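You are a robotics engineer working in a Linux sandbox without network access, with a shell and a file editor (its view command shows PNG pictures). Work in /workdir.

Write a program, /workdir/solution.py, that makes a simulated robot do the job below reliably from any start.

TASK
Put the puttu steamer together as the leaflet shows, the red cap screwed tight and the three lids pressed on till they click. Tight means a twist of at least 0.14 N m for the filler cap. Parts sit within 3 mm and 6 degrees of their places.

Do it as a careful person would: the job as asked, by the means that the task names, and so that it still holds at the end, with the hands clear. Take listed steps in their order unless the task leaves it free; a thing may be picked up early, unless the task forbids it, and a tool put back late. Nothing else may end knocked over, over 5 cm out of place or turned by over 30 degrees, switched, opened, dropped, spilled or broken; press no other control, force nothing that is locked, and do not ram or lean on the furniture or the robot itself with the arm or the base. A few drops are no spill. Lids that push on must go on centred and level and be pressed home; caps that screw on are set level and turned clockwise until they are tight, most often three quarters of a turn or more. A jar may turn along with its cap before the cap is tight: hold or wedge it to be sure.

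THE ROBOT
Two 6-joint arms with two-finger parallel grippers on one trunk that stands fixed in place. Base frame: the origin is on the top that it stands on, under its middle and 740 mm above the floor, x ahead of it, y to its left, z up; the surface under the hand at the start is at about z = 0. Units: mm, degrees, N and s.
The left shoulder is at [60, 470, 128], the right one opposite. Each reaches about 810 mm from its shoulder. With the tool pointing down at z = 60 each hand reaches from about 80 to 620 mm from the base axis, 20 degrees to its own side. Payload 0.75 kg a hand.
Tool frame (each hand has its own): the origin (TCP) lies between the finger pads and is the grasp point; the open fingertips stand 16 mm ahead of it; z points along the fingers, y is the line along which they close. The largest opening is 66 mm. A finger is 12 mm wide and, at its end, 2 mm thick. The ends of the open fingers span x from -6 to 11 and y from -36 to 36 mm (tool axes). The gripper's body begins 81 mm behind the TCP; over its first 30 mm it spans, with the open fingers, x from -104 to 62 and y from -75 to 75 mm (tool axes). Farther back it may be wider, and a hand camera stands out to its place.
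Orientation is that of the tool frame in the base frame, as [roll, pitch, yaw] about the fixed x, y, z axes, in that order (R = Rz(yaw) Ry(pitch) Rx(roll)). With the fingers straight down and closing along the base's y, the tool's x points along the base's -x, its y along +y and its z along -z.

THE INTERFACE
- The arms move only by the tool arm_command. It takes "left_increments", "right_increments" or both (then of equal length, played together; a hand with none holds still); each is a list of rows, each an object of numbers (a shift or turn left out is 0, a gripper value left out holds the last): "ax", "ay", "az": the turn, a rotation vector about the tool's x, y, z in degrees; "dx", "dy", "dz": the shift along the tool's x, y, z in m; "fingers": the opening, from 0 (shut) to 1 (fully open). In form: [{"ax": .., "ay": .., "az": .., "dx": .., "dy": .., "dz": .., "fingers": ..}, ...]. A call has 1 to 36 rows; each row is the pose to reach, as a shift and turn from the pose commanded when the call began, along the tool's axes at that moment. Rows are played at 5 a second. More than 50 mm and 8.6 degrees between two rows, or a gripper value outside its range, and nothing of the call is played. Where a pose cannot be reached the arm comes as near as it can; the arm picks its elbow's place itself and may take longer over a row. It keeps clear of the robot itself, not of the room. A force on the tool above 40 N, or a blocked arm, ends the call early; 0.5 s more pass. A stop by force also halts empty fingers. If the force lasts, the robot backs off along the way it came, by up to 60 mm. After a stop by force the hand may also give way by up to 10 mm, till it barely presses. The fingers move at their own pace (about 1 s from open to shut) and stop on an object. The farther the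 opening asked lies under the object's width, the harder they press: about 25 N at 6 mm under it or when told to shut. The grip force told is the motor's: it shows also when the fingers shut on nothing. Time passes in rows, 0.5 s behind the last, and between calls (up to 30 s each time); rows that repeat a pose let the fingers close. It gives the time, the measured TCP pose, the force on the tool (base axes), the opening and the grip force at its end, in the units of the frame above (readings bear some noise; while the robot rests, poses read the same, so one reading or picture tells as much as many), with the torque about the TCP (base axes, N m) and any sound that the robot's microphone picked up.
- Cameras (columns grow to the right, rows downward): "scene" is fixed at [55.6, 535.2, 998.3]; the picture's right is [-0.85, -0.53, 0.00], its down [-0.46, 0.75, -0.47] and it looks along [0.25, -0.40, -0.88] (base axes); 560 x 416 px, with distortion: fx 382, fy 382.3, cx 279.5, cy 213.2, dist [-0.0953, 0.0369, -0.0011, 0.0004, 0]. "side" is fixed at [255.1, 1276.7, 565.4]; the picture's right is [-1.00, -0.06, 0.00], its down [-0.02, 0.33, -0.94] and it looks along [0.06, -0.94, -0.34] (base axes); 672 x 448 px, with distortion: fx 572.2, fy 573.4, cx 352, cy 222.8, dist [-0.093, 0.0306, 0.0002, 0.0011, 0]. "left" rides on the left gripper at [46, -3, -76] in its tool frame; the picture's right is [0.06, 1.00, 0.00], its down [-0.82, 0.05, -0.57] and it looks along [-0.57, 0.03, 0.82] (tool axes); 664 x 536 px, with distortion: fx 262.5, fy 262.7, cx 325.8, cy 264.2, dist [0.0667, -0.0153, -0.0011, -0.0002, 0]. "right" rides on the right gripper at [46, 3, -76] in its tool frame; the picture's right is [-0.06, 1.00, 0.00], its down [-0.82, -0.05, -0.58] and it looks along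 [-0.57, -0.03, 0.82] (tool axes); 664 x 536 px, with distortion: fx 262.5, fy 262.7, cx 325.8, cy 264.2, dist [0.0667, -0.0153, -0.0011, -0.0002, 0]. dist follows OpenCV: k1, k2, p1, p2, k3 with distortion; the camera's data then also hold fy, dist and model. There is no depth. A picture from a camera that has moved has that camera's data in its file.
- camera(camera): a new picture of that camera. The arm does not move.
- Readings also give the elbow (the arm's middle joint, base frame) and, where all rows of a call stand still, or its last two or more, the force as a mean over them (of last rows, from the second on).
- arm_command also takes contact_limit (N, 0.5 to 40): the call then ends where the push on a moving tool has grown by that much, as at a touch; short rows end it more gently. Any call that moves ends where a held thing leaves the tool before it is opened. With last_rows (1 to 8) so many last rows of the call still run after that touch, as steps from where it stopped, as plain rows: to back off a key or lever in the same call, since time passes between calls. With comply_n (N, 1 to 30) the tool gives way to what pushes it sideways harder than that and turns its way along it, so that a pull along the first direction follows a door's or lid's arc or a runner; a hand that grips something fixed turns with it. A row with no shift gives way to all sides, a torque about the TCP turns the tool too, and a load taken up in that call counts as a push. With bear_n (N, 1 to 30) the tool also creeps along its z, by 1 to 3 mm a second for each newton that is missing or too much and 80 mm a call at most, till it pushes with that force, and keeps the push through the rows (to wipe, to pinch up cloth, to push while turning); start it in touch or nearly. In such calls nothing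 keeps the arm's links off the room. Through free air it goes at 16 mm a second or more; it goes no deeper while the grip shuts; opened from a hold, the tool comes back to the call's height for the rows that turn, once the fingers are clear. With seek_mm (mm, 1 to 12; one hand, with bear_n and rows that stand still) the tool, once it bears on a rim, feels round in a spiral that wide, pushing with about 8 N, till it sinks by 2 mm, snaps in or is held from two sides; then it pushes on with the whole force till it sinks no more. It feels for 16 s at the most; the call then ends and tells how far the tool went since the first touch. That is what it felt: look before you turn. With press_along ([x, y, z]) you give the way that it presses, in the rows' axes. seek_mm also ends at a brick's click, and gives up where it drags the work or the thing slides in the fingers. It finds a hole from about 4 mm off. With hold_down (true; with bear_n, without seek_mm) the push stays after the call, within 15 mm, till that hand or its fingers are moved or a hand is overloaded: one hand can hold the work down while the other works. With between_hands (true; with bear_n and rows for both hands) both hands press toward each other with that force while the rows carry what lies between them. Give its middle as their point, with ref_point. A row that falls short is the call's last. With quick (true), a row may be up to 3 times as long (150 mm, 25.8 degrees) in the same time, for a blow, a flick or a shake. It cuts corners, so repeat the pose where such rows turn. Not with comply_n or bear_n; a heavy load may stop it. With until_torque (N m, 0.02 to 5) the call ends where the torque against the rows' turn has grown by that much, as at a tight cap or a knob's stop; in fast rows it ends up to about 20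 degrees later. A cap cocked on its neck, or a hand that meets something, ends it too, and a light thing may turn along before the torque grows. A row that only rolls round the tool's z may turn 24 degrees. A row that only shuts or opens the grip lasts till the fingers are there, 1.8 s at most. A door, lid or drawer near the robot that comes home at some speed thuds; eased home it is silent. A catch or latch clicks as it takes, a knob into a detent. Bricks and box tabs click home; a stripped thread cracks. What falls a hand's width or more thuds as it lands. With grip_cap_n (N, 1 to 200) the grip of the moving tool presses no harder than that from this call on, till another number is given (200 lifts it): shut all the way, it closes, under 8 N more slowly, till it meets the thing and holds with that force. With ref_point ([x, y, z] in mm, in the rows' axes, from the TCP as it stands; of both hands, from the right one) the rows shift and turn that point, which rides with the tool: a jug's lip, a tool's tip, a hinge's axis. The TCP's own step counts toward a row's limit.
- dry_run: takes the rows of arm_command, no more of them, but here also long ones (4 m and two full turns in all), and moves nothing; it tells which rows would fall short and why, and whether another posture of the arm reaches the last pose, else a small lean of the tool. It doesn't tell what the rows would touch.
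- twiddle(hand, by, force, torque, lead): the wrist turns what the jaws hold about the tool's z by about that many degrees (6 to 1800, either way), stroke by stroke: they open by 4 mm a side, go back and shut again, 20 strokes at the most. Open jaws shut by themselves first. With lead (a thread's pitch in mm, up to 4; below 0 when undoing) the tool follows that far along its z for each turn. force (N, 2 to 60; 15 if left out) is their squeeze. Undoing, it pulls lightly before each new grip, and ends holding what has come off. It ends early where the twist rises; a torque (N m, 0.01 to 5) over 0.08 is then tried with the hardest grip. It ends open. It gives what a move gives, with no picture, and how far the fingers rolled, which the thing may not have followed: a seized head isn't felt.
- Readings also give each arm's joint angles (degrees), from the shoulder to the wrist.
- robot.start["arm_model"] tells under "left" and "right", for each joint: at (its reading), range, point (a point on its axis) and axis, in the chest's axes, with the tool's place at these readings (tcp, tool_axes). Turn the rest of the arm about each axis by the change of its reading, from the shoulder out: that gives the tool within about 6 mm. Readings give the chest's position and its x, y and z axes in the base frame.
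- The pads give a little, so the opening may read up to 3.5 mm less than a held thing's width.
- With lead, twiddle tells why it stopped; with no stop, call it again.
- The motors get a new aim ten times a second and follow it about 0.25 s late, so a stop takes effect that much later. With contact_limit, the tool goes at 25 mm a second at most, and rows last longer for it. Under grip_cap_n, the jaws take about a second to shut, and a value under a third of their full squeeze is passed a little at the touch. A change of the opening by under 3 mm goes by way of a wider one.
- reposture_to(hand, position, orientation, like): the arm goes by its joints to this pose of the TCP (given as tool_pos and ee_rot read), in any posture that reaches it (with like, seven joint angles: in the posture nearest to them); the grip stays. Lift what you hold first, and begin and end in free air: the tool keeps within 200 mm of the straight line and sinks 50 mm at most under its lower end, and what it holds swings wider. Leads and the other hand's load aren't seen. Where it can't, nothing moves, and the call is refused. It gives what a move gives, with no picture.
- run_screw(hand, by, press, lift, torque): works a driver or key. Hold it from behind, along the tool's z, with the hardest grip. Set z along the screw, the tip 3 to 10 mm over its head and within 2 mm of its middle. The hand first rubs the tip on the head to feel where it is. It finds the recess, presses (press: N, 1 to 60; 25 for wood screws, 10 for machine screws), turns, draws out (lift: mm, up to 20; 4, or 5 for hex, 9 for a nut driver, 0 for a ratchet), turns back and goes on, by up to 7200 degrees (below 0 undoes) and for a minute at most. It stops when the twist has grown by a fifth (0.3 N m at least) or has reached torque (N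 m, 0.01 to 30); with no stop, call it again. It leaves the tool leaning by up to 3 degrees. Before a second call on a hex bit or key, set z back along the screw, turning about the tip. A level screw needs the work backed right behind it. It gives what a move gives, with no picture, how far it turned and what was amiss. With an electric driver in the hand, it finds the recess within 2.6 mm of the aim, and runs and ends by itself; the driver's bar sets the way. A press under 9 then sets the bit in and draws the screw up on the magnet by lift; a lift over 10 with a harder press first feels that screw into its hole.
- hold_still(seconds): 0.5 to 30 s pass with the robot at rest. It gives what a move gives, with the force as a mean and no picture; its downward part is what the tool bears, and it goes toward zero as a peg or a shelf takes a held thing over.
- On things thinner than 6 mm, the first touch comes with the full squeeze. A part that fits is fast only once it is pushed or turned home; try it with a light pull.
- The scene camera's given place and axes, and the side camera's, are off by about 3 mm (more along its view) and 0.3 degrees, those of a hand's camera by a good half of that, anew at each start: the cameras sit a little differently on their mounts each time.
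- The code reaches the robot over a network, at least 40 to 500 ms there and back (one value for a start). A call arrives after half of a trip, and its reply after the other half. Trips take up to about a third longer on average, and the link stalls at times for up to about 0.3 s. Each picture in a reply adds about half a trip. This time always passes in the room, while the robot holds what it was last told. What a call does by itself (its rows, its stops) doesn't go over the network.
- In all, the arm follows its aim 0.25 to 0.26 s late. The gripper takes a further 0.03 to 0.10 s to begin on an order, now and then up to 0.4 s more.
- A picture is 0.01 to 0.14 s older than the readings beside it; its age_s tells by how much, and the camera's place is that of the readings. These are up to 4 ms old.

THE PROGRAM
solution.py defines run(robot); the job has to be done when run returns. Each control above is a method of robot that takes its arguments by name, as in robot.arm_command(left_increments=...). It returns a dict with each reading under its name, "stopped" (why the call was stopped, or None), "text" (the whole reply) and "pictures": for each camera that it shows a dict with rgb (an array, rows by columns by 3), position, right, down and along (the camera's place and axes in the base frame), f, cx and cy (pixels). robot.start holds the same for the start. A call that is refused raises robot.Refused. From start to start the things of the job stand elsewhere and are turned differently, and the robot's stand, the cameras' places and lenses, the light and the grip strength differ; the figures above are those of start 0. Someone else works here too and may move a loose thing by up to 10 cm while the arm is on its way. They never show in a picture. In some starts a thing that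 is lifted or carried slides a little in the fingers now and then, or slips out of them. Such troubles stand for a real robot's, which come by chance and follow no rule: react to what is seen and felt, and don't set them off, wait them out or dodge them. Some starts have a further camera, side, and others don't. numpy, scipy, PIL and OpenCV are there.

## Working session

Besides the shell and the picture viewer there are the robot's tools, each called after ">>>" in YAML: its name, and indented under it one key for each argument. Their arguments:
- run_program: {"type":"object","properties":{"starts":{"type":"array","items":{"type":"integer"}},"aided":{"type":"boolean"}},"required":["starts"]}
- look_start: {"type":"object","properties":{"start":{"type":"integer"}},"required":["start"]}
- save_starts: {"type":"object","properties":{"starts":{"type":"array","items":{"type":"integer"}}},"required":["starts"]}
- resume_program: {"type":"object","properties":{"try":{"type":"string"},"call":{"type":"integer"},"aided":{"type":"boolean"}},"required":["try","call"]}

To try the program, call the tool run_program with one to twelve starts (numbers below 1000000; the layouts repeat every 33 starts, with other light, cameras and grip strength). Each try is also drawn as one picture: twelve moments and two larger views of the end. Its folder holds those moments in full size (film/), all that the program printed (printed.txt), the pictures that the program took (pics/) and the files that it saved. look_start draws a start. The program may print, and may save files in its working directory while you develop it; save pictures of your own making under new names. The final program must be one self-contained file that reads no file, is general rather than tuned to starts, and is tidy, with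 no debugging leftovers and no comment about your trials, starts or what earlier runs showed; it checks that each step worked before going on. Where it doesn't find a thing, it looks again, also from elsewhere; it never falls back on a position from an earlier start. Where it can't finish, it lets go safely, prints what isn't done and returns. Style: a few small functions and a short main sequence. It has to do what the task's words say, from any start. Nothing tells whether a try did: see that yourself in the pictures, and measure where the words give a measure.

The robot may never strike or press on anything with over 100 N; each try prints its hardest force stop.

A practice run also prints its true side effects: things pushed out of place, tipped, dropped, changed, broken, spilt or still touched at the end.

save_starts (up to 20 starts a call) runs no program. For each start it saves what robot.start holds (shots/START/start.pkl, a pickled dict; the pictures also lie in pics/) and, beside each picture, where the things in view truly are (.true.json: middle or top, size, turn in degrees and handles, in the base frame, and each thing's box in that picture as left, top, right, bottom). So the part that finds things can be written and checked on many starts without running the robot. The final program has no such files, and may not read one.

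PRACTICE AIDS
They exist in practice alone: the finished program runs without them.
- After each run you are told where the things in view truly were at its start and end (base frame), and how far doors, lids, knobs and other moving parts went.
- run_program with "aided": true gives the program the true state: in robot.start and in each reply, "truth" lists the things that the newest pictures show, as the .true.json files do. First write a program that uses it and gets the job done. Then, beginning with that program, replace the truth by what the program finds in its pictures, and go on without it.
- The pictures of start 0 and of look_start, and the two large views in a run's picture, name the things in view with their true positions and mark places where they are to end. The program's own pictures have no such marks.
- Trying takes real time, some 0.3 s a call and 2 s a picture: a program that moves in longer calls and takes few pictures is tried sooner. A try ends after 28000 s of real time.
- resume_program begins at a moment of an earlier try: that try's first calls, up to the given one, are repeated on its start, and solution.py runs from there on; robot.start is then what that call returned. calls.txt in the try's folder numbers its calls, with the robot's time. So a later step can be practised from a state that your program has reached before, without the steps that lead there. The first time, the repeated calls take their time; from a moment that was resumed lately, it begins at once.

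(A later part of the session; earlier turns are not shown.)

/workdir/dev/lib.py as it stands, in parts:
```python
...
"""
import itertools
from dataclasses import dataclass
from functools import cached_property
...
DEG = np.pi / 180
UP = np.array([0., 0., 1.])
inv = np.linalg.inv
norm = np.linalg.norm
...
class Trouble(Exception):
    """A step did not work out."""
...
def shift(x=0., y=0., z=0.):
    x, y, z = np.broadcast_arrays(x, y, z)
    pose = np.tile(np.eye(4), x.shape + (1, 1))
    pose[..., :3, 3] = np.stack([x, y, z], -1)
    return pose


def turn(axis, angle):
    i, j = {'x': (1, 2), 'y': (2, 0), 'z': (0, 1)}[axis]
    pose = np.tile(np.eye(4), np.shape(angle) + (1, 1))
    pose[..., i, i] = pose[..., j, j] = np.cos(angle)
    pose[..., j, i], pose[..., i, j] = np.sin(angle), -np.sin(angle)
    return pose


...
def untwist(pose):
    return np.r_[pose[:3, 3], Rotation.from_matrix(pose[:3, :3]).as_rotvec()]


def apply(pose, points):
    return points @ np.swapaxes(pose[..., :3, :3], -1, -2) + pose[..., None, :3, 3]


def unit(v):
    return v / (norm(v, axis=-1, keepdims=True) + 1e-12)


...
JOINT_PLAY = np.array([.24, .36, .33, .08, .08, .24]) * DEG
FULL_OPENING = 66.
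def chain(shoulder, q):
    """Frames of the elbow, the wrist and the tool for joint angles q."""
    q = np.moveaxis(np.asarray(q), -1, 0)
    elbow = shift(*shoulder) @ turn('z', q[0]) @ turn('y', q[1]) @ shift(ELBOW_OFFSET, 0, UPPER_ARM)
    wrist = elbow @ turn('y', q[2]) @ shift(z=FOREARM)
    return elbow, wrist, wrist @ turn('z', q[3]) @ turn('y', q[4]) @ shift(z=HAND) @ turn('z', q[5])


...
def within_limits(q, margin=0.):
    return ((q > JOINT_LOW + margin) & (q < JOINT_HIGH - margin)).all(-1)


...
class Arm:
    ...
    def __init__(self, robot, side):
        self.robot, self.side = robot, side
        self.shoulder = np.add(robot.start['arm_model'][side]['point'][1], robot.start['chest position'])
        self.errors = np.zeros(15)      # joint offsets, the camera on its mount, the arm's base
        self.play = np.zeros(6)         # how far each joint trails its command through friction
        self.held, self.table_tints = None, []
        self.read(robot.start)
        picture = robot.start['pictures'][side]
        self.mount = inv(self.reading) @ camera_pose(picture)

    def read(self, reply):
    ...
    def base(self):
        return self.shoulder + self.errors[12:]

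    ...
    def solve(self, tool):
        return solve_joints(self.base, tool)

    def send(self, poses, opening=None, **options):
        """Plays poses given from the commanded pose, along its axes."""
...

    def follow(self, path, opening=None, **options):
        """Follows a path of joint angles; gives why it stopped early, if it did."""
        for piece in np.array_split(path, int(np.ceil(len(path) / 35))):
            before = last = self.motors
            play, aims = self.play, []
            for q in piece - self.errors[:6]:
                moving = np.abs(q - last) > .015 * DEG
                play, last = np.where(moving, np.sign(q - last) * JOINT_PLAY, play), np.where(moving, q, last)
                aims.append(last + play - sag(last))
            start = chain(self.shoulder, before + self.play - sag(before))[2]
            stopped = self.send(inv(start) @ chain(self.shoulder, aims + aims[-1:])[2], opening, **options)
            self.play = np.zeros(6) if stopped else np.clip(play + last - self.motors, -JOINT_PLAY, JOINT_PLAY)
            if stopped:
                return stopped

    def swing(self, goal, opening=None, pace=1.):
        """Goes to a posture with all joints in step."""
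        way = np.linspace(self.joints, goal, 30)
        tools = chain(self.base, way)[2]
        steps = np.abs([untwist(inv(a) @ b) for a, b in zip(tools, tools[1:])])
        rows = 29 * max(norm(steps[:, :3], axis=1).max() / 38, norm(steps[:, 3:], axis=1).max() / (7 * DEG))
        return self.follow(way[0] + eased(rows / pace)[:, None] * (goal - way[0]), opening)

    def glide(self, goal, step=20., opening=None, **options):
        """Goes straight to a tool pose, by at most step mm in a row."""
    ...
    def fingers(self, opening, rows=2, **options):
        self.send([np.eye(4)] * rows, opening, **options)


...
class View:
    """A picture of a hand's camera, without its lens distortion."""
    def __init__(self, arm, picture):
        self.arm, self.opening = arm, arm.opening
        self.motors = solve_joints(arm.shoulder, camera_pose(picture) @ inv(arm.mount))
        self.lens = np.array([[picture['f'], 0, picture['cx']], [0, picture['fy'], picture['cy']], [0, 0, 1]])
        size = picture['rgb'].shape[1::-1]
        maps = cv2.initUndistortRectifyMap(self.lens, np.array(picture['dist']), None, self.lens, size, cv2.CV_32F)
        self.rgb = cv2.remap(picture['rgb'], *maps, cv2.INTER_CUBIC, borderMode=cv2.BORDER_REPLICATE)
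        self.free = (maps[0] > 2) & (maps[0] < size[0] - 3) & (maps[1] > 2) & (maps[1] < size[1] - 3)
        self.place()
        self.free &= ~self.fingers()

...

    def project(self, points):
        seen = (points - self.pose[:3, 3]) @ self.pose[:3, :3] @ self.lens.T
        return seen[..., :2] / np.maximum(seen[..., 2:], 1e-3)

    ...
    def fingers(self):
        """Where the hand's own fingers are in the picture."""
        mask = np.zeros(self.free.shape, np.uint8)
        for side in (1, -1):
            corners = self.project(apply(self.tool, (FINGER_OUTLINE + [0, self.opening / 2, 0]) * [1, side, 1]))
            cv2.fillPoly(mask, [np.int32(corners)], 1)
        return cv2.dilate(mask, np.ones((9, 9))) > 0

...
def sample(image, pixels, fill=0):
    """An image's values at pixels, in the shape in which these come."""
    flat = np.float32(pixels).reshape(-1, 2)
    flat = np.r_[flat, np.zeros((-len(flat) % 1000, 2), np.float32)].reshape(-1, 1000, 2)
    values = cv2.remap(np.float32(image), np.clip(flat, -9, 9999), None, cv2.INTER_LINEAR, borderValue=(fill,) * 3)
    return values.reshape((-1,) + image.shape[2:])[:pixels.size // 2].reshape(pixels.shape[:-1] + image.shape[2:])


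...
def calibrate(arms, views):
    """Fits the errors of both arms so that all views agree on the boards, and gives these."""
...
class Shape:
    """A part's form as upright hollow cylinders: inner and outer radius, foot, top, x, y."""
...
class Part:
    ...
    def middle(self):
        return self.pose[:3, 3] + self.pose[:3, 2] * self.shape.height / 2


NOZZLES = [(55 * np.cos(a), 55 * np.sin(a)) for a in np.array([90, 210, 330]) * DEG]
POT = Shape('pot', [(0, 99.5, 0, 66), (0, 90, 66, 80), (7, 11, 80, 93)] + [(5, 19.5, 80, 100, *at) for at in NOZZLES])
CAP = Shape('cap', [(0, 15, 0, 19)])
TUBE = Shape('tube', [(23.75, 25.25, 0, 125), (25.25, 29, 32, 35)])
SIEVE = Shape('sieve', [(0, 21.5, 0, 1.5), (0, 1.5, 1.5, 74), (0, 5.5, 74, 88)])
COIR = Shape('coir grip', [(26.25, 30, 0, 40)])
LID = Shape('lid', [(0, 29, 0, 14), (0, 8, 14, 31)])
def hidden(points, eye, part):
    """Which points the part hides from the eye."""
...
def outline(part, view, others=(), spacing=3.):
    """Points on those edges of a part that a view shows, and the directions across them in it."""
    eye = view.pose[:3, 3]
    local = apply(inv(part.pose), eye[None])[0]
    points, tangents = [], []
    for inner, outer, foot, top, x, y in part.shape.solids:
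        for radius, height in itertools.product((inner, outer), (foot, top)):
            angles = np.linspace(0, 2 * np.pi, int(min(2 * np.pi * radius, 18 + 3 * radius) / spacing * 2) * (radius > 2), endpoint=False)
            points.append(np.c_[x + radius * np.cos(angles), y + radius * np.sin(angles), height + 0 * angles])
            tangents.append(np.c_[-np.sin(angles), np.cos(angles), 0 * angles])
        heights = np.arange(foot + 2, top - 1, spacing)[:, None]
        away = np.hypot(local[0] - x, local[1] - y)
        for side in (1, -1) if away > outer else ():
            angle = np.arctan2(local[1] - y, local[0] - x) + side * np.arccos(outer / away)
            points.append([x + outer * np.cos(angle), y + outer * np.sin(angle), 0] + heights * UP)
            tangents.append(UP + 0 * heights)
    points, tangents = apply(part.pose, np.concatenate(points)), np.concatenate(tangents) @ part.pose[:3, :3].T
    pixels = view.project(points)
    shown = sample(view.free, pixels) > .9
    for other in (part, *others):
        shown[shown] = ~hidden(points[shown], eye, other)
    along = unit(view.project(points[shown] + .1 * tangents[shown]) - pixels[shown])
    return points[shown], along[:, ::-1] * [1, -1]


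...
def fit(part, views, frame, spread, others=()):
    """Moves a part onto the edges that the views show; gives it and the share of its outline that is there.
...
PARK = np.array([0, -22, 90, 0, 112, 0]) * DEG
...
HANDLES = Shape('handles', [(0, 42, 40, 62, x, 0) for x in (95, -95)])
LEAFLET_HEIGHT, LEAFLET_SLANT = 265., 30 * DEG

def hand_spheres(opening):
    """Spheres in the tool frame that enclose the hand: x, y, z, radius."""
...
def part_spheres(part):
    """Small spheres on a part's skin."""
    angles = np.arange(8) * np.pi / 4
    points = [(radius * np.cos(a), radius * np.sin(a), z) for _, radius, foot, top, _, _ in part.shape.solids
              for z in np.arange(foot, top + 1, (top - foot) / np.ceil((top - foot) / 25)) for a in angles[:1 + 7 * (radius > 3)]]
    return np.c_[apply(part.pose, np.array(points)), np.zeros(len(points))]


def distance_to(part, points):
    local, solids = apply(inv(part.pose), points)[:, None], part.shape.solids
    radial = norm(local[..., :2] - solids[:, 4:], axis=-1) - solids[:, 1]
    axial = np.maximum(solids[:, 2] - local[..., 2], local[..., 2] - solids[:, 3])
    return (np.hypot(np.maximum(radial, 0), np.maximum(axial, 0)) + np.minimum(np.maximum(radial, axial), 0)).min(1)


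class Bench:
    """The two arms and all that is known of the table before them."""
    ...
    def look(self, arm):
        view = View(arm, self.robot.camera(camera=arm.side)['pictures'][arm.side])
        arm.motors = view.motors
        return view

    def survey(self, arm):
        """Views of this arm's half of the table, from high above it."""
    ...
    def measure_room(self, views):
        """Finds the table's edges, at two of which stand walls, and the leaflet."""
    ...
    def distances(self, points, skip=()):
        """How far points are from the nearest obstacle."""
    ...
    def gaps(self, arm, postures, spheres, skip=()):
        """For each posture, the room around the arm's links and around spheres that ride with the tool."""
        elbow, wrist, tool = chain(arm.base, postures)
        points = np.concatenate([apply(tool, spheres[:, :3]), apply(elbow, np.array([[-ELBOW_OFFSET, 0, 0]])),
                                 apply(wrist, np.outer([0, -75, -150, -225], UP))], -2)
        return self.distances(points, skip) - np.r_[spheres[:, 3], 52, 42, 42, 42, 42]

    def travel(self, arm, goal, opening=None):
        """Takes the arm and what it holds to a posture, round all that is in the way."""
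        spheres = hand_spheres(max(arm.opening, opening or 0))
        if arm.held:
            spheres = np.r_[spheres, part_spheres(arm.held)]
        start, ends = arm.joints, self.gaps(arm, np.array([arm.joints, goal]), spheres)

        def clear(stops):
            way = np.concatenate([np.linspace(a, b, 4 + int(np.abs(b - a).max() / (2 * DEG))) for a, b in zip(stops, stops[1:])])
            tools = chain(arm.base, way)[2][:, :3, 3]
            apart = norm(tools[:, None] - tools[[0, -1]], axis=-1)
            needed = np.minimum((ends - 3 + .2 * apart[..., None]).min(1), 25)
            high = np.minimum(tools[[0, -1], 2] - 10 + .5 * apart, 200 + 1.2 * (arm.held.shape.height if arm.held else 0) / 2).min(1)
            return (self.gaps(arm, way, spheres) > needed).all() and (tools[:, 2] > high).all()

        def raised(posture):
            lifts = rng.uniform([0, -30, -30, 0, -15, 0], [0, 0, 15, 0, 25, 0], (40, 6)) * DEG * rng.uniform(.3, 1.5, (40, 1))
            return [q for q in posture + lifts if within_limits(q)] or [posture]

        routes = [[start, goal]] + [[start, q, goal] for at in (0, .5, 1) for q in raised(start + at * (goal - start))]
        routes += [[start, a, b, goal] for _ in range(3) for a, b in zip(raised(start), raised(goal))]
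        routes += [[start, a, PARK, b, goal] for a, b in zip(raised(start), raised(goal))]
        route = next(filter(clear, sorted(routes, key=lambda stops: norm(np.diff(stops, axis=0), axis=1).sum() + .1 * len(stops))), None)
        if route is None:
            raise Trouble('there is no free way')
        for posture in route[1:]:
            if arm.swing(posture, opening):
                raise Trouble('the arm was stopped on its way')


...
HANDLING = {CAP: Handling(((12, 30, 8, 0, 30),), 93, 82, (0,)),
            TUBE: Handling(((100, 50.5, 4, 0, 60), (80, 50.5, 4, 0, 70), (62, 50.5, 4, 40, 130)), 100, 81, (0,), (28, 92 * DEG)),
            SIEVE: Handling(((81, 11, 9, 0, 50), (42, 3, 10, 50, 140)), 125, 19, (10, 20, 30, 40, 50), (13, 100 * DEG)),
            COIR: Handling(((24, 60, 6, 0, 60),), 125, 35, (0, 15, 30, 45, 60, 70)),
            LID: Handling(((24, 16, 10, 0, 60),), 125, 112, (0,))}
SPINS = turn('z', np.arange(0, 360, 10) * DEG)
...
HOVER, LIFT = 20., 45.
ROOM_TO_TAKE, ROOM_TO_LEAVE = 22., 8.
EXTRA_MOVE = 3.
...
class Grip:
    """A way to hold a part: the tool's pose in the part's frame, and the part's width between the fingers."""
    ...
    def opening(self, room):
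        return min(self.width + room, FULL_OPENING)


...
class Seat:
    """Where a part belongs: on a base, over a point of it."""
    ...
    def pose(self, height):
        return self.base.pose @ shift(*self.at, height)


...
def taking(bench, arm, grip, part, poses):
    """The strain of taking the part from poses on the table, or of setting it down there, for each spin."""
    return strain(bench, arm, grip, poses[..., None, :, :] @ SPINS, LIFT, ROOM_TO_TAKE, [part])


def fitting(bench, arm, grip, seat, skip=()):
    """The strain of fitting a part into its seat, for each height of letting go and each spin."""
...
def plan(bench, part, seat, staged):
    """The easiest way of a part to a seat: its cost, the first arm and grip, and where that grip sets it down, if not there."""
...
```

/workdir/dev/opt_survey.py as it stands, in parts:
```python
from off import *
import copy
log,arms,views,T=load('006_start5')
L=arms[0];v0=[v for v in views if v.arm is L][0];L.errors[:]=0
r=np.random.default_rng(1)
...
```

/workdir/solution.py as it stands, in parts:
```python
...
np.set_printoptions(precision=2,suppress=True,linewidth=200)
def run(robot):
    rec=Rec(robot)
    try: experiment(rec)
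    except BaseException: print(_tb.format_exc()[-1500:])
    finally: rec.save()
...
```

```bash
cd /workdir; python3 - <<'E'
import re
def sub(f,a,b):
    t=open(f).read(); assert a in t,(f,a); open(f,'w').write(t.replace(a,b,1))
sub('src/a_arm.py','import itertools\n','import copy\nimport itertools\n')
sub('src/a_arm.py','''    def follow(self, path, opening=None, **options):
        """Follows a path of joint angles; gives why it stopped early, if it did."""''','''    def follow(self, path, opening=None, touching=False, **options):
        """Follows a path of joint angles; gives why it stopped early, if it did.

        Where the arm may be touching something, what it falls short by is taken back in its next move.
        """''')
sub('src/a_arm.py','''            self.play = np.zeros(6) if stopped else np.clip(play + last - self.motors, -JOINT_PLAY, JOINT_PLAY)
''','''            self.play = np.zeros(6) if stopped else play + last - self.motors
            if not touching:
                self.play = np.clip(self.play, -JOINT_PLAY, JOINT_PLAY)
''')
sub('src/a_arm.py','self.held, self.table_tints = None, []','self.held, self.view, self.table_tints = None, None, []')
sub('src/b_sight.py','''        self.arm, self.opening = arm, arm.opening
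''','''        self.arm, self.opening, self.carried = arm, arm.opening, []
''')
sub('src/b_sight.py','''    def project(self, points):''','''    def imagined(self, tool):
        """The view's geometry as it would be with the tool at another pose."""
        view, move = copy.copy(self), tool @ inv(self.tool)
        view.tool, view.pose, view.carried = tool, move @ self.pose, [Part(p.shape, move @ p.pose) for p in self.carried]
        return view

    def shows(self, points, parts):
        """Which points are in the picture, and hidden neither by the hand nor by these parts."""
        shown = sample(self.free, self.project(points)) > .9
        for part in (*self.carried, *parts):
            shown[shown] = ~hidden(points[shown], self.pose[:3, 3], part)
        return shown

    def project(self, points):''')
sub('src/c_parts.py','''    eye = view.pose[:3, 3]
    local = apply(inv(part.pose), eye[None])[0]
''','''    local = (inv(part.pose) @ view.pose)[:3, 3]
''')
sub('src/c_parts.py','''    pixels = view.project(points)
    shown = sample(view.free, pixels) > .9
    for other in (part, *others):
        shown[shown] = ~hidden(points[shown], eye, other)
    along = unit(view.project(points[shown] + .1 * tangents[shown]) - pixels[shown])
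''','''    shown = view.shows(points, (part, *others))
    along = unit(view.project(points[shown] + .1 * tangents[shown]) - view.project(points[shown]))
''')
sub('src/d_bench.py','''        view = View(arm, self.robot.camera(camera=arm.side)['pictures'][arm.side])
        arm.motors = view.motors
        return view
''','''        """A new view; it also tells how a held part now sits in the fingers."""
        view = arm.view = View(arm, self.robot.camera(camera=arm.side)['pictures'][arm.side])
        arm.motors = view.motors
        if arm.held:
            part, score = fit(Part(arm.held.shape, view.tool @ arm.held.pose), [view], view.tool, IN_HAND)
            dbg('held', view, part, score, untwist(inv(view.tool) @ part.pose @ inv(arm.held.pose)))
            if score > .4:
                arm.held.pose = inv(view.tool) @ part.pose
            view.carried = [Part(part.shape, view.tool @ arm.held.pose)]
        return view

    def beside(self, part):
        return [other for other in self.parts if other is not part and norm(other.middle - part.middle) < 220]

    def locate(self, part, views, spread):
        """Corrects a part's pose from views; tells whether they show it."""
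        found, score = fit(part, views, shift(*part.middle), spread * [1, 1, 1, 1, 1, part.shape is POT], self.beside(part))
        dbg('locate', views[-1], found, score, untwist(shift(*-part.middle) @ found.pose @ inv(part.pose) @ shift(*part.middle)))
        if score > .35:
            part.pose = found.pose
        return score > .35
''')
sub('src/d_bench.py','''LEAFLET_HEIGHT, LEAFLET_SLANT''','''PARKED_HAND = Shape('parked hand', [(0, 50, 315, 700), (0, 110, 410, 700), (0, 70, 380, 700, -140, 0)])
IN_HAND = np.array([2.5, .7, 2.5, 1.5 * DEG, 4 * DEG, 1.5 * DEG])
ROUGH = np.array([7, 7, 3, 2 * DEG, 2 * DEG, 3 * DEG])
FINE = np.array([2, 2, 2, 1 * DEG, 1 * DEG, 1 * DEG])
LEAFLET_HEIGHT, LEAFLET_SLANT''')
sub('src/d_bench.py','''        return self.distances(points, skip) - np.r_[spheres[:, 3], 52, 42, 42, 42, 42]''','''        parked = Part(PARKED_HAND, shift(*chain(arm.shoulder * [1, -1, 1], PARK)[2][:2, 3]))
        gaps = np.minimum(self.distances(points, skip), distance_to(parked, points.reshape(-1, 3)).reshape(points.shape[:-1]))
        return gaps - np.r_[spheres[:, 3], 52, 42, 42, 42, 42]''')
sub('src/d_bench.py','''        spheres = hand_spheres(max(arm.opening, opening or 0))
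''','''        for other in self.arms:
            if other is not arm and np.abs(other.joints - PARK).max() > 8 * DEG and goal is not PARK:
                self.travel(other, PARK)
        spheres = hand_spheres(max(arm.opening, opening or 0))
''')
E
cat > src/f_skills.py <<'E'
# ---------------------------------------------------------------- taking and setting down

def pick(bench, arm, part, grip):
    """Takes a part from the table and lifts it."""
    spin = SPINS[taking(bench, arm, grip, part, part.pose).argmin()]

    def tool(back=0.):
        return part.pose @ spin @ grip.tool @ shift(z=-back)

    bench.travel(arm, arm.solve(tool(grip.standoff)), FULL_OPENING)
    views = [bench.look(arm)]
    if not bench.locate(part, views, ROUGH):
        raise Trouble(f'the {part.shape.name} is not where it was')
    arm.glide(tool(grip.standoff - 25))
    bench.locate(part, views + [bench.look(arm)], FINE)
    arm.glide(tool(12), 10, grip.opening(ROOM_TO_TAKE))
    arm.glide(tool(), 4)
    dbg('at grip', untwist(inv(tool()) @ arm.tool))
    arm.fingers(0)
    dbg('shut', arm.opening, arm.reply[arm.side + '_finger_force'], arm.force)
    if not grip.width - 5 < arm.opening < grip.width + 2.5:
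        raise Trouble(f'the {part.shape.name} was missed')
    bench.parts.remove(part)
    arm.held = Part(part.shape, inv(arm.tool) @ part.pose)
    arm.glide(shift(z=LIFT) @ arm.tool, 12)
    bench.look(arm)


def let_go(bench, arm, grip, fall=0.):
    """Opens the fingers and draws the hand back; gives the part."""
    part = Part(grip.shape, arm.tool @ arm.held.pose @ shift(z=-fall))
    arm.fingers(grip.opening(ROOM_TO_LEAVE))
    arm.held = None
    bench.parts.append(part)
    arm.glide(arm.tool @ shift(z=-grip.standoff / 2), 8)
    arm.glide(arm.tool @ shift(z=-grip.standoff / 2), 20, FULL_OPENING)
    return part


def set_down(bench, arm, grip, pose):
    """Sets the held part down on the table."""
    grip = Grip(grip.shape, inv(arm.held.pose), grip.width)
    tool = pose @ SPINS[taking(bench, arm, grip, None, pose).argmin()] @ grip.tool
    bench.travel(arm, arm.solve(shift(z=LIFT) @ tool))
    arm.glide(shift(z=8) @ tool, 12)
    arm.glide(shift(z=-2) @ tool, 3, touching=True)
    part = let_go(bench, arm, grip)
    bench.locate(part, [bench.look(arm)], ROUGH)


def vantage(bench, arm, seat, hover):
    """A tool pose near hover from which the camera sees the seat best."""
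    angles = np.arange(24) * 15 * DEG
    rim = apply(seat.pose(HANDLING[seat.shape].entry + 1), seat.shape.radius * .8 * np.c_[np.cos(angles), np.sin(angles), 0 * angles])
    side, spheres = hover[:3, 1], np.r_[hand_spheres(arm.opening), part_spheres(arm.held)]
    steps = [back * np.cross(UP, side) + across * side + up * UP for back in (-20, 0, 30, 60) for across in (-65, -35, 35, 65) for up in (5, 40)]

    def merit(step):
        tool = shift(*step) @ hover
        posture = arm.solve(tool)
        if not within_limits(posture) or bench.gaps(arm, posture[None], spheres).min() < 8:
            return -np.inf
        return arm.view.imagined(tool).shows(rim, bench.parts).mean() - norm(step) / 300

    return shift(*max(steps, key=merit)) @ hover


def line_up(bench, arm, grip, seat):
    """Brings the held part close over its seat; gives the height to let it go from and the tool pose for a height."""
    handling = HANDLING[seat.shape]
    cost = fitting(bench, arm, Grip(grip.shape, inv(arm.held.pose), grip.width), seat)
    drop, spin = np.unravel_index(cost.argmin(), cost.shape)
    dbg('fitting', cost.min(), handling.drops[drop], spin)

    def tool(height):
        return seat.pose(height) @ SPINS[spin] @ inv(arm.held.pose)

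    bench.travel(arm, arm.solve(vantage(bench, arm, seat, tool(handling.entry + HOVER))))
    views = [bench.look(arm)]
    if not bench.locate(seat.base, views, ROUGH):
        raise Trouble(f'the {seat.base.shape.name} is not where it was')
    bench.travel(arm, arm.solve(tool(handling.entry + HOVER)))
    bench.locate(seat.base, views + [bench.look(arm)], FINE)
    arm.glide(tool(handling.entry + 7), 4)
    bench.locate(seat.base, views + [bench.look(arm)], FINE)
    return handling.drops[drop], tool


def offset(arm, seat):
    """Where the held part's foot is, as seen from the seat."""
    return untwist(inv(seat.pose(0)) @ arm.tool @ arm.held.pose)[:3]


def press(arm, force, rows=3, **options):
    """Pushes straight down."""
    arm.send([np.eye(4)] * rows, bear_n=force, press_along=list(map(float, -arm.tool[2, :3])), **options)
    arm.play = np.zeros(6)
    dbg('press', arm.reply['text'])


def insert(bench, arm, grip, seat):
    """Lowers the held part onto or into its base and leaves it there."""
    handling = HANDLING[seat.shape]
    drop, tool = line_up(bench, arm, grip, seat)
    dbg('over', offset(arm, seat), arm.force)
    arm.glide(tool(handling.entry + 3), 3)
    dbg('near', offset(arm, seat), arm.force)
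    arm.glide(tool(handling.entry - 9), 3, touching=True)
    dbg('entered', offset(arm, seat), arm.force)
    if offset(arm, seat)[2] > handling.entry - 5:
        bench.look(arm)
        press(arm, 8, seek_mm=4)
        dbg('sought', offset(arm, seat), arm.force)
    bench.look(arm)
    if seat.shape is LID:
        press(arm, 25, 8)
    elif offset(arm, seat)[2] > handling.seat + drop - 2:
        arm.glide(shift(z=handling.seat + drop - 2 - offset(arm, seat)[2]) @ arm.tool, 8, touching=True)
    dbg('down', offset(arm, seat), arm.force)
    bench.look(arm)
    seat.part = let_go(bench, arm, grip, drop)
    bench.locate(seat.part, [bench.look(arm)], FINE)
    dbg('result', untwist(inv(seat.pose(0)) @ seat.part.pose)[:3])


def screw(bench, arm, grip, seat):
    """Sets the held cap on the neck and turns it until it is tight."""
    handling = HANDLING[CAP]
    _, tool = line_up(bench, arm, grip, seat)
    arm.glide(tool(handling.entry + 3), 3)
    dbg('near', offset(arm, seat), arm.force)
    press(arm, 6, 5)
    dbg('set', offset(arm, seat), arm.force)
    bench.look(arm)
    for _ in range(8):
        start = arm.tool
        axis = start @ arm.held.pose
        way = arm.solve(axis @ turn('z', -np.arange(1, 21) * 6 * DEG) @ inv(arm.held.pose))
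        stopped = arm.follow(way, bear_n=6, until_torque=.22)
        arm.play = np.zeros(6)
        dbg('turned', untwist(inv(start) @ arm.tool), offset(arm, seat), arm.reply['text'])
        bench.locate(seat.base, [bench.look(arm)], FINE * [1, 1, 1, 1, 1, 5])
        if stopped:
            break
        arm.fingers(grip.opening(10))
        arm.glide(axis @ shift(z=(inv(axis) @ arm.tool @ arm.held.pose)[2, 3]) @ inv(arm.held.pose), 30)
        arm.fingers(0)
    seat.part = let_go(bench, arm, grip)
    bench.locate(seat.part, [bench.look(arm)], FINE)
    dbg('result', untwist(inv(seat.pose(0)) @ seat.part.pose)[:3])


def fill(bench, seat, loose):
    """Brings the handiest of the loose parts into a seat, or a step nearer to it."""
    ways = [(*plan(bench, part, seat, False), part) for part in loose]
    if min(way[0] for way in ways) > 2 * EXTRA_MOVE:
        ways = [(*plan(bench, part, seat, True), part) for part in loose]
    cost, arm, grip, rest, part = min(ways, key=lambda way: way[0])
    dbg('==', seat.shape.name, part.middle, arm.side, grip.lean / DEG, grip.tool[2, 3], cost, rest is not None)
    if not np.isfinite(cost):
        raise Trouble(f'no {seat.shape.name} can be brought to its place')
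    pick(bench, arm, part, grip)
    if rest is not None:
        set_down(bench, arm, grip, rest)
    else:
        (screw if seat.shape is CAP else insert)(bench, arm, grip, seat)
E
cat > dev/build.py <<'E'
import sys,glob,re
parts=[open(f).read() for f in sorted(glob.glob('/workdir/src/*.py'))]
txt='\n\n'.join(parts)
open('/workdir/dev/lib.py','w').write(txt+'\ndef dbg(*a): pass\n')
if len(sys.argv)>1:
    if sys.argv[1]=='lib': sys.exit()
    if 'def run(' in txt: txt=txt.replace('def run(','def main_run(')
    txt+=open('/workdir/dev/harness.py').read()+''.join(open(f).read() for f in sys.argv[1:])
else:
    txt=re.sub(r'(?m)^\s*dbg\(.*\n','',txt)
compile(txt,'solution.py','exec')
open('/workdir/solution.py','w').write(txt)
E
cat > dev/harness.py <<'E'

# ================= dev harness =================
import pickle as _pk, time as _tm, traceback as _tb, os as _os
_REC=None
class Rec:
    def __init__(s, robot): s._r=robot; s.start=robot.start; s.Refused=robot.Refused; s.log=[('start',{},robot.start)]; s.truth={}; s.n=0; s.clock=0; s.fits=[]; s._t(robot.start)
    def _t(s,r):
        if r.get('truth'): s.last_truth=r['truth']
        s.clock=r.get('clock',s.clock)
    def __getattr__(s,name):
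        def call(**k):
            s.n+=1
            r=getattr(s._r,name)(**k); s._t(r)
            s.log.append((name,k,dict(r,pictures={c:dict(p,rgb=None) for c,p in r.get('pictures',{}).items()})))
            if r.get('stopped') or 'out of reach' in r.get('text',''): dbg('STOP',r.get('stopped'),r['text'][:150])
            return r
        return call
    def note(s,*a): s.log.append(('note',{},a))
    def save(s):
        _pk.dump(s.log,open('log.pkl','wb')); _pk.dump(s.fits,open('fits.pkl','wb'))
_View_init=View.__init__
def _vi(s,*a): _View_init(s,*a); s.call=_REC.n
View.__init__=_vi
def dbg(*a):
    out=[]
    for x in a:
        if isinstance(x,View): out.append('v%d'%x.call)
        elif isinstance(x,Part): out.append('%s@%s t%.0f'%(x.shape.name,x.middle.round(1),np.arccos(min(1,x.pose[2,2]))/DEG))
        elif isinstance(x,np.ndarray) and x.shape==(6,): out.append(str((x/[1,1,1,DEG,DEG,DEG]).round(1)))
        elif isinstance(x,np.ndarray): out.append(str(x.round(1)))
        elif isinstance(x,float): out.append('%.2f'%x)
        elif isinstance(x,str) and '\n' in x: out.append(' | '.join(l for l in x.split('\n') if not l.startswith(('left_','right_','chest','clock')) or '_ft_' in l)[:600])
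        else: out.append(str(x))
    if len(a)>2 and isinstance(a[1],View) and isinstance(a[2],Part):
        v=a[1]; _REC.fits.append(dict(kind=a[0],call=v.call,shape=a[2].shape.name,pose=a[2].pose.copy(),score=a[3],side=v.arm.side,errors=v.arm.errors.copy(),carried=[(p.shape.name,p.pose.copy()) for p in v.carried],
            others=[(p.shape.name,p.pose.copy()) for p in _BENCH[0].parts] if _BENCH else []))
    with open('dbg.txt','a') as f: f.write('%d %.0fs '%(_REC.n,_REC.clock)+' '.join(out)+'\n')
_BENCH=[]
_Bench_init=Bench.__init__
def _bi(s,*a): _Bench_init(s,*a); _BENCH[:]=[s]
Bench.__init__=_bi
np.set_printoptions(precision=2,suppress=True,linewidth=200)
def run(robot):
    global _REC
    rec=_REC=Rec(robot)
    try: experiment(rec)
    except BaseException: print(_tb.format_exc()[-1200:]); dbg(_tb.format_exc())
    finally: rec.save()
E
cat > dev/e5.py <<'E'
KIND={'puttu steamer':POT,'puttu tube':TUBE,'stemmed sieve':SIEVE,'coir grip':COIR,'filler cap':CAP,'vented lid':LID}
def truth_parts(robot,bench,views):
    T={}
    for n,k,r in robot.log:
        if n!='note':
            for t in r.get('truth') or []: T[(t['name'],tuple(np.round(np.array(t['centre'])/8)))]=t
    T=list(T.values());B=bench.boards
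    tb=np.array(sorted([t['centre'][:2] for t in T if 'board' in t['name']],key=lambda c:c[1]));mb=B[np.argsort(B[:,1])][:,:2]
    a=np.arctan2(*(mb[1]-mb[0])[::-1])-np.arctan2(*(tb[1]-tb[0])[::-1])
    F=shift(*mb.mean(0))@turn('z',a)@shift(*-tb.mean(0));out=[]
    for t in T[::-1]:
        if t['name'] not in KIND: continue
        s=KIND[t['name']];c=F@shift(*t['centre'])
        if any(norm(p.middle-c[:3,3])<15 for p in out) or sum(p.shape is s for p in out)>=(1 if s in(POT,CAP) else 3): continue
        p=Part(s,c@turn('z',t['yaw']*DEG)@shift(z=-s.height/2))
        if t['tilt']>3:
            W=sorted(views,key=lambda v:norm(v.pose[:2,3]-c[:2,3]))[:5]
            cands=[fit(Part(s,c@turn('z',y*DEG)@turn('y',t['tilt']*DEG)@shift(z=-s.height/2)),W,shift(*c[:3,3]),np.array([3,3,1,2*DEG,2*DEG,12*DEG])) for y in range(0,360,30)]
            p,sc=max(cands,key=lambda x:x[1]);dbg('tilted',p,sc)
        out.append(p)
    return out
def experiment(robot):
    bench=Bench(robot)
    for a in bench.arms: a.swing(PARK,66)
    views=[v for a in bench.arms for v in bench.survey(a)]
    bench.boards=calibrate(bench.arms,views);bench.measure_room(views)
    bench.parts=truth_parts(robot,bench,views)
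    pot=[p for p in bench.parts if p.shape is POT][0];done=[]
    for shape in (CAP,TUBE,SIEVE,COIR,LID):
        seats=[Seat(CAP,pot)] if shape is CAP else [Seat(TUBE,pot,n) for n in NOZZLES] if shape is TUBE else [Seat(shape,t) for t in done if t.shape is TUBE]
        side=bench.arms[0 if shape in(TUBE,COIR) else 1]
        for seat in sorted(seats,key=lambda s:-norm(s.pose(0)[:3,3]-side.base)):
            for hop in range(4):
                loose=[p for p in bench.parts if p.shape is shape and p not in done]
                if seat.part or not loose: break
                fill(bench,seat,loose)
            if seat.part: done.append(seat.part)
    for a in bench.arms: bench.travel(a,PARK)
E
python3 dev/build.py dev/e5.py
```

```text
(no output)
```

>>> run_program:
  starts: [1,10,32]
  aided: true

```text
start 1: the program ran to its end; ended at 251 s after 113 calls; force stops 0; side effects: puttu tube is still touched; picture: runs/010_start1/film.png
truly, at the start (base frame, mm): puttu steamer middle [367.0, -94.0, 50.0], turned -93.0 degrees; puttu tube middle [448.0, 111.0, 75.0], turned -127.0 degrees; coir grip middle [264.0, 215.0, 32.0], turned -5.0 degrees; puttu tube middle [468.0, 290.0, 75.0], turned 63.0 degrees; stemmed sieve middle [333.0, -470.0, 56.0], turned -175.0 degrees; coir grip middle [386.0, 385.0, 20.0], turned 81.0 degrees; puttu tube middle [367.0, 198.0, 75.0], turned -91.0 degrees; stemmed sieve middle [341.0, -559.0, 44.0], turned -42.0 degrees; coir grip middle [178.0, 50.0, 20.0], turned -131.0 degrees; filler cap middle [221.0, -317.0, 22.0], turned 11.0 degrees; vented lid middle [218.0, -396.0, 28.0], turned 146.0 degrees; vented lid middle [417.0, -422.0, 28.0], turned 78.0 degrees; vented lid middle [200.0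, -219.0, 16.0], turned 109.0 degrees; tube board middle [372.0, 205.0, 6.0], turned -90.0 degrees; sieve board middle [371.0, -392.0, 6.0], turned -90.0 degrees; steamer leaflet middle [647.0, -90.0, 133.0], turned -89.0 degrees
truly, at the end (base frame, mm): puttu steamer middle [395.0, -120.0, 50.0], turned 0.0 degrees; puttu tube middle [366.0, -237.0, 186.0], turned -154.0 degrees; coir grip middle [264.0, 215.0, 32.0], turned -5.0 degrees; puttu tube middle [468.0, 290.0, 75.0], turned 63.0 degrees; stemmed sieve middle [333.0, -469.0, 56.0], turned -175.0 degrees; coir grip middle [386.0, 385.0, 20.0], turned 81.0 degrees; puttu tube middle [367.0, 198.0, 75.0], turned -91.0 degrees; stemmed sieve middle [341.0, -559.0, 44.0], turned -42.0 degrees; coir grip middle [178.0, 50.0, 20.0], turned -131.0 degrees; filler cap middle [395.0, -120.0, 94.0], turned 90.0 degrees; vented lid middle [218.0, -396.0, 28.0], turned 146.0 degrees; vented lid middle [417.0, -422.0, 28.0], turned 78.0 degrees; vented lid middle [200.0, -219.0, 16.0], turned 109.0 degrees; sieve board middle [371.0, -392.0, 6.0], turned -90.0 degrees; steamer leaflet middle [647.0, -90.0, 133.0], turned -89.0 degrees; tube board middle [372.0, 205.0, 6.0], turned -90.0 degrees
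Traceback (most recent call last):
  File "solution.py", line 1057, in run
    try: experiment(rec)
         ~~~~~~~~~~^^^^^
  File "solution.py", line 1095, in experiment
    fill(bench,seat,loose)
    ~~~~^^^^^^^^^^^^^^^^^^
  File "solution.py", line 1011, in fill
    (screw if seat.shape is CAP else insert)(bench, arm, grip, seat)
    ~~~~~~~~~~~~~~~~~~~~~~~~~~~~~~~~~~~~~~~~^^^^^^^^^^^^^^^^^^^^^^^^
  File "solution.py", line 949, in insert
    drop, tool = line_up(bench, arm, grip, seat)
                 ~~~~~~~^^^^^^^^^^^^^^^^^^^^^^^^
  File "solution.py", line 926, in line_up
    raise Trouble(f'the {seat.base.shape.name} is not where it was')
<run_path>.Trouble: the pot is not where it was

start 10: the program ran to its end; ended at 220 s after 93 calls; force stops 0; side effects: puttu tube is still touched; picture: runs/010_start10/film.png
truly, at the start (base frame, mm): puttu steamer middle [312.0, 7.0, 50.0], turned -89.0 degrees; puttu tube middle [395.0, 490.0, 63.0], turned 29.0 degrees; stemmed sieve middle [142.0, -197.0, 44.0], turned 91.0 degrees; coir grip middle [497.0, 420.0, 27.0], turned -130.0 degrees; puttu tube middle [303.0, 432.0, 75.0], turned -117.0 degrees; stemmed sieve middle [137.0, -354.0, 44.0], turned 59.0 degrees; coir grip middle [454.0, 308.0, 32.0], turned -166.0 degrees; puttu tube middle [255.0, 316.0, 75.0], turned -162.0 degrees; stemmed sieve middle [128.0, -265.0, 44.0], turned 102.0 degrees; coir grip middle [295.0, 217.0, 32.0], turned 134.0 degrees; filler cap middle [346.0, -196.0, 22.0], turned 112.0 degrees; vented lid middle [457.0, -399.0, 28.0], turned 10.0 degrees; vented lid middle [438.0, -287.0, 28.0], turned -33.0 degrees; vented lid middle [260.0, -395.0, 28.0], turned -76.0 degrees; tube board middle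 [322.0, 305.0, 6.0], turned -90.0 degrees; steamer leaflet middle [598.0, 22.0, 133.0], turned -91.0 degrees
truly, at the end (base frame, mm): puttu steamer middle [311.0, 3.0, 50.0], turned -64.0 degrees; puttu tube middle [347.0, -28.0, 192.0], turned -39.0 degrees; stemmed sieve middle [142.0, -197.0, 44.0], turned 91.0 degrees; coir grip middle [497.0, 420.0, 27.0], turned -130.0 degrees; puttu tube middle [303.0, 432.0, 75.0], turned -117.0 degrees; stemmed sieve middle [137.0, -354.0, 44.0], turned 59.0 degrees; coir grip middle [454.0, 308.0, 32.0], turned -166.0 degrees; puttu tube middle [255.0, 316.0, 75.0], turned -162.0 degrees; stemmed sieve middle [128.0, -265.0, 44.0], turned 102.0 degrees; coir grip middle [295.0, 217.0, 32.0], turned 134.0 degrees; filler cap middle [311.0, 3.0, 96.0], turned -142.0 degrees; vented lid middle [457.0, -399.0, 28.0], turned 10.0 degrees; vented lid middle [438.0, -287.0, 28.0], turned -33.0 degrees; vented lid middle [260.0, -395.0, 28.0], turned -76.0 degrees; steamer leaflet middle [598.0, 22.0, 133.0], turned -91.0 degrees; sieve board middle [322.0, -295.0, 6.0], turned -90.0 degrees
Traceback (most recent call last):
  File "solution.py", line 1057, in run
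    try: experiment(rec)
         ~~~~~~~~~~^^^^^
  File "solution.py", line 1095, in experiment
    fill(bench,seat,loose)
    ~~~~^^^^^^^^^^^^^^^^^^
  File "solution.py", line 1011, in fill
    (screw if seat.shape is CAP else insert)(bench, arm, grip, seat)
    ~~~~~~~~~~~~~~~~~~~~~~~~~~~~~~~~~~~~~~~~^^^^^^^^^^^^^^^^^^^^^^^^
  File "solution.py", line 949, in insert
    drop, tool = line_up(bench, arm, grip, seat)
                 ~~~~~~~^^^^^^^^^^^^^^^^^^^^^^^^
  File "solution.py", line 926, in line_up
    raise Trouble(f'the {seat.base.shape.name} is not where it was')
<run_path>.Trouble: the pot is not where it was

start 32: the program ran to its end; ended at 778 s after 408 calls; force stops 0; side effects: none; picture: runs/010_start32/film.png
truly, at the start (base frame, mm): puttu steamer middle [303.0, -94.0, 50.0], turned -158.0 degrees; puttu tube middle [291.0, 293.0, 75.0], turned -144.0 degrees; stemmed sieve middle [497.0, -387.0, 56.0], turned 174.0 degrees; coir grip middle [329.0, 388.0, 20.0], turned 67.0 degrees; puttu tube middle [476.0, 210.0, 75.0], turned 83.0 degrees; stemmed sieve middle [502.0, -570.0, 44.0], turned 170.0 degrees; coir grip middle [313.0, 137.0, 32.0], turned 131.0 degrees; puttu tube middle [447.0, 113.0, 75.0], turned -90.0 degrees; stemmed sieve middle [384.0, -576.0, 44.0], turned 168.0 degrees; coir grip middle [201.0, 189.0, 28.0], turned -10.0 degrees; filler cap middle [270.0, -538.0, 22.0], turned -106.0 degrees; vented lid middle [263.0, -326.0, 28.0], turned 47.0 degrees; vented lid middle [452.0, -493.0, 28.0], turned 103.0 degrees; vented lid middle [229.0, -463.0, 28.0], turned -178.0 degrees; tube board middle [372.0, 205.0, 6.0], turned -90.0 degrees; steamer leaflet middle [639.0, -126.0, 133.0],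 turned -90.0 degrees
truly, at the end (base frame, mm): puttu steamer middle [304.0, -80.0, 50.0], turned -162.0 degrees; puttu tube middle [253.0, -69.0, 145.0], turned -179.0 degrees; stemmed sieve middle [252.0, -69.0, 144.0], turned -142.0 degrees; coir grip middle [252.0, -69.0, 138.0], turned 113.0 degrees; puttu tube middle [339.0, -41.0, 145.0], turned 46.0 degrees; stemmed sieve middle [338.0, -41.0, 144.0], turned -134.0 degrees; coir grip middle [339.0, -41.0, 138.0], turned 55.0 degrees; puttu tube middle [315.0, -123.0, 147.0], turned -124.0 degrees; stemmed sieve middle [319.0, -129.0, 144.0], turned -123.0 degrees; coir grip middle [315.0, -124.0, 141.0], turned -36.0 degrees; filler cap middle [262.0, -116.0, 92.0], turned 65.0 degrees; vented lid middle [253.0, -69.0, 211.0], turned -179.0 degrees; vented lid middle [339.0, -41.0, 211.0], turned 166.0 degrees; vented lid middle [310.0, -116.0, 213.0], turned -143.0 degrees; sieve board middle [372.0, -395.0, 6.0], turned -90.0 degrees; tube board middle [372.0, 205.0, 6.0], turned -90.0 degrees
```

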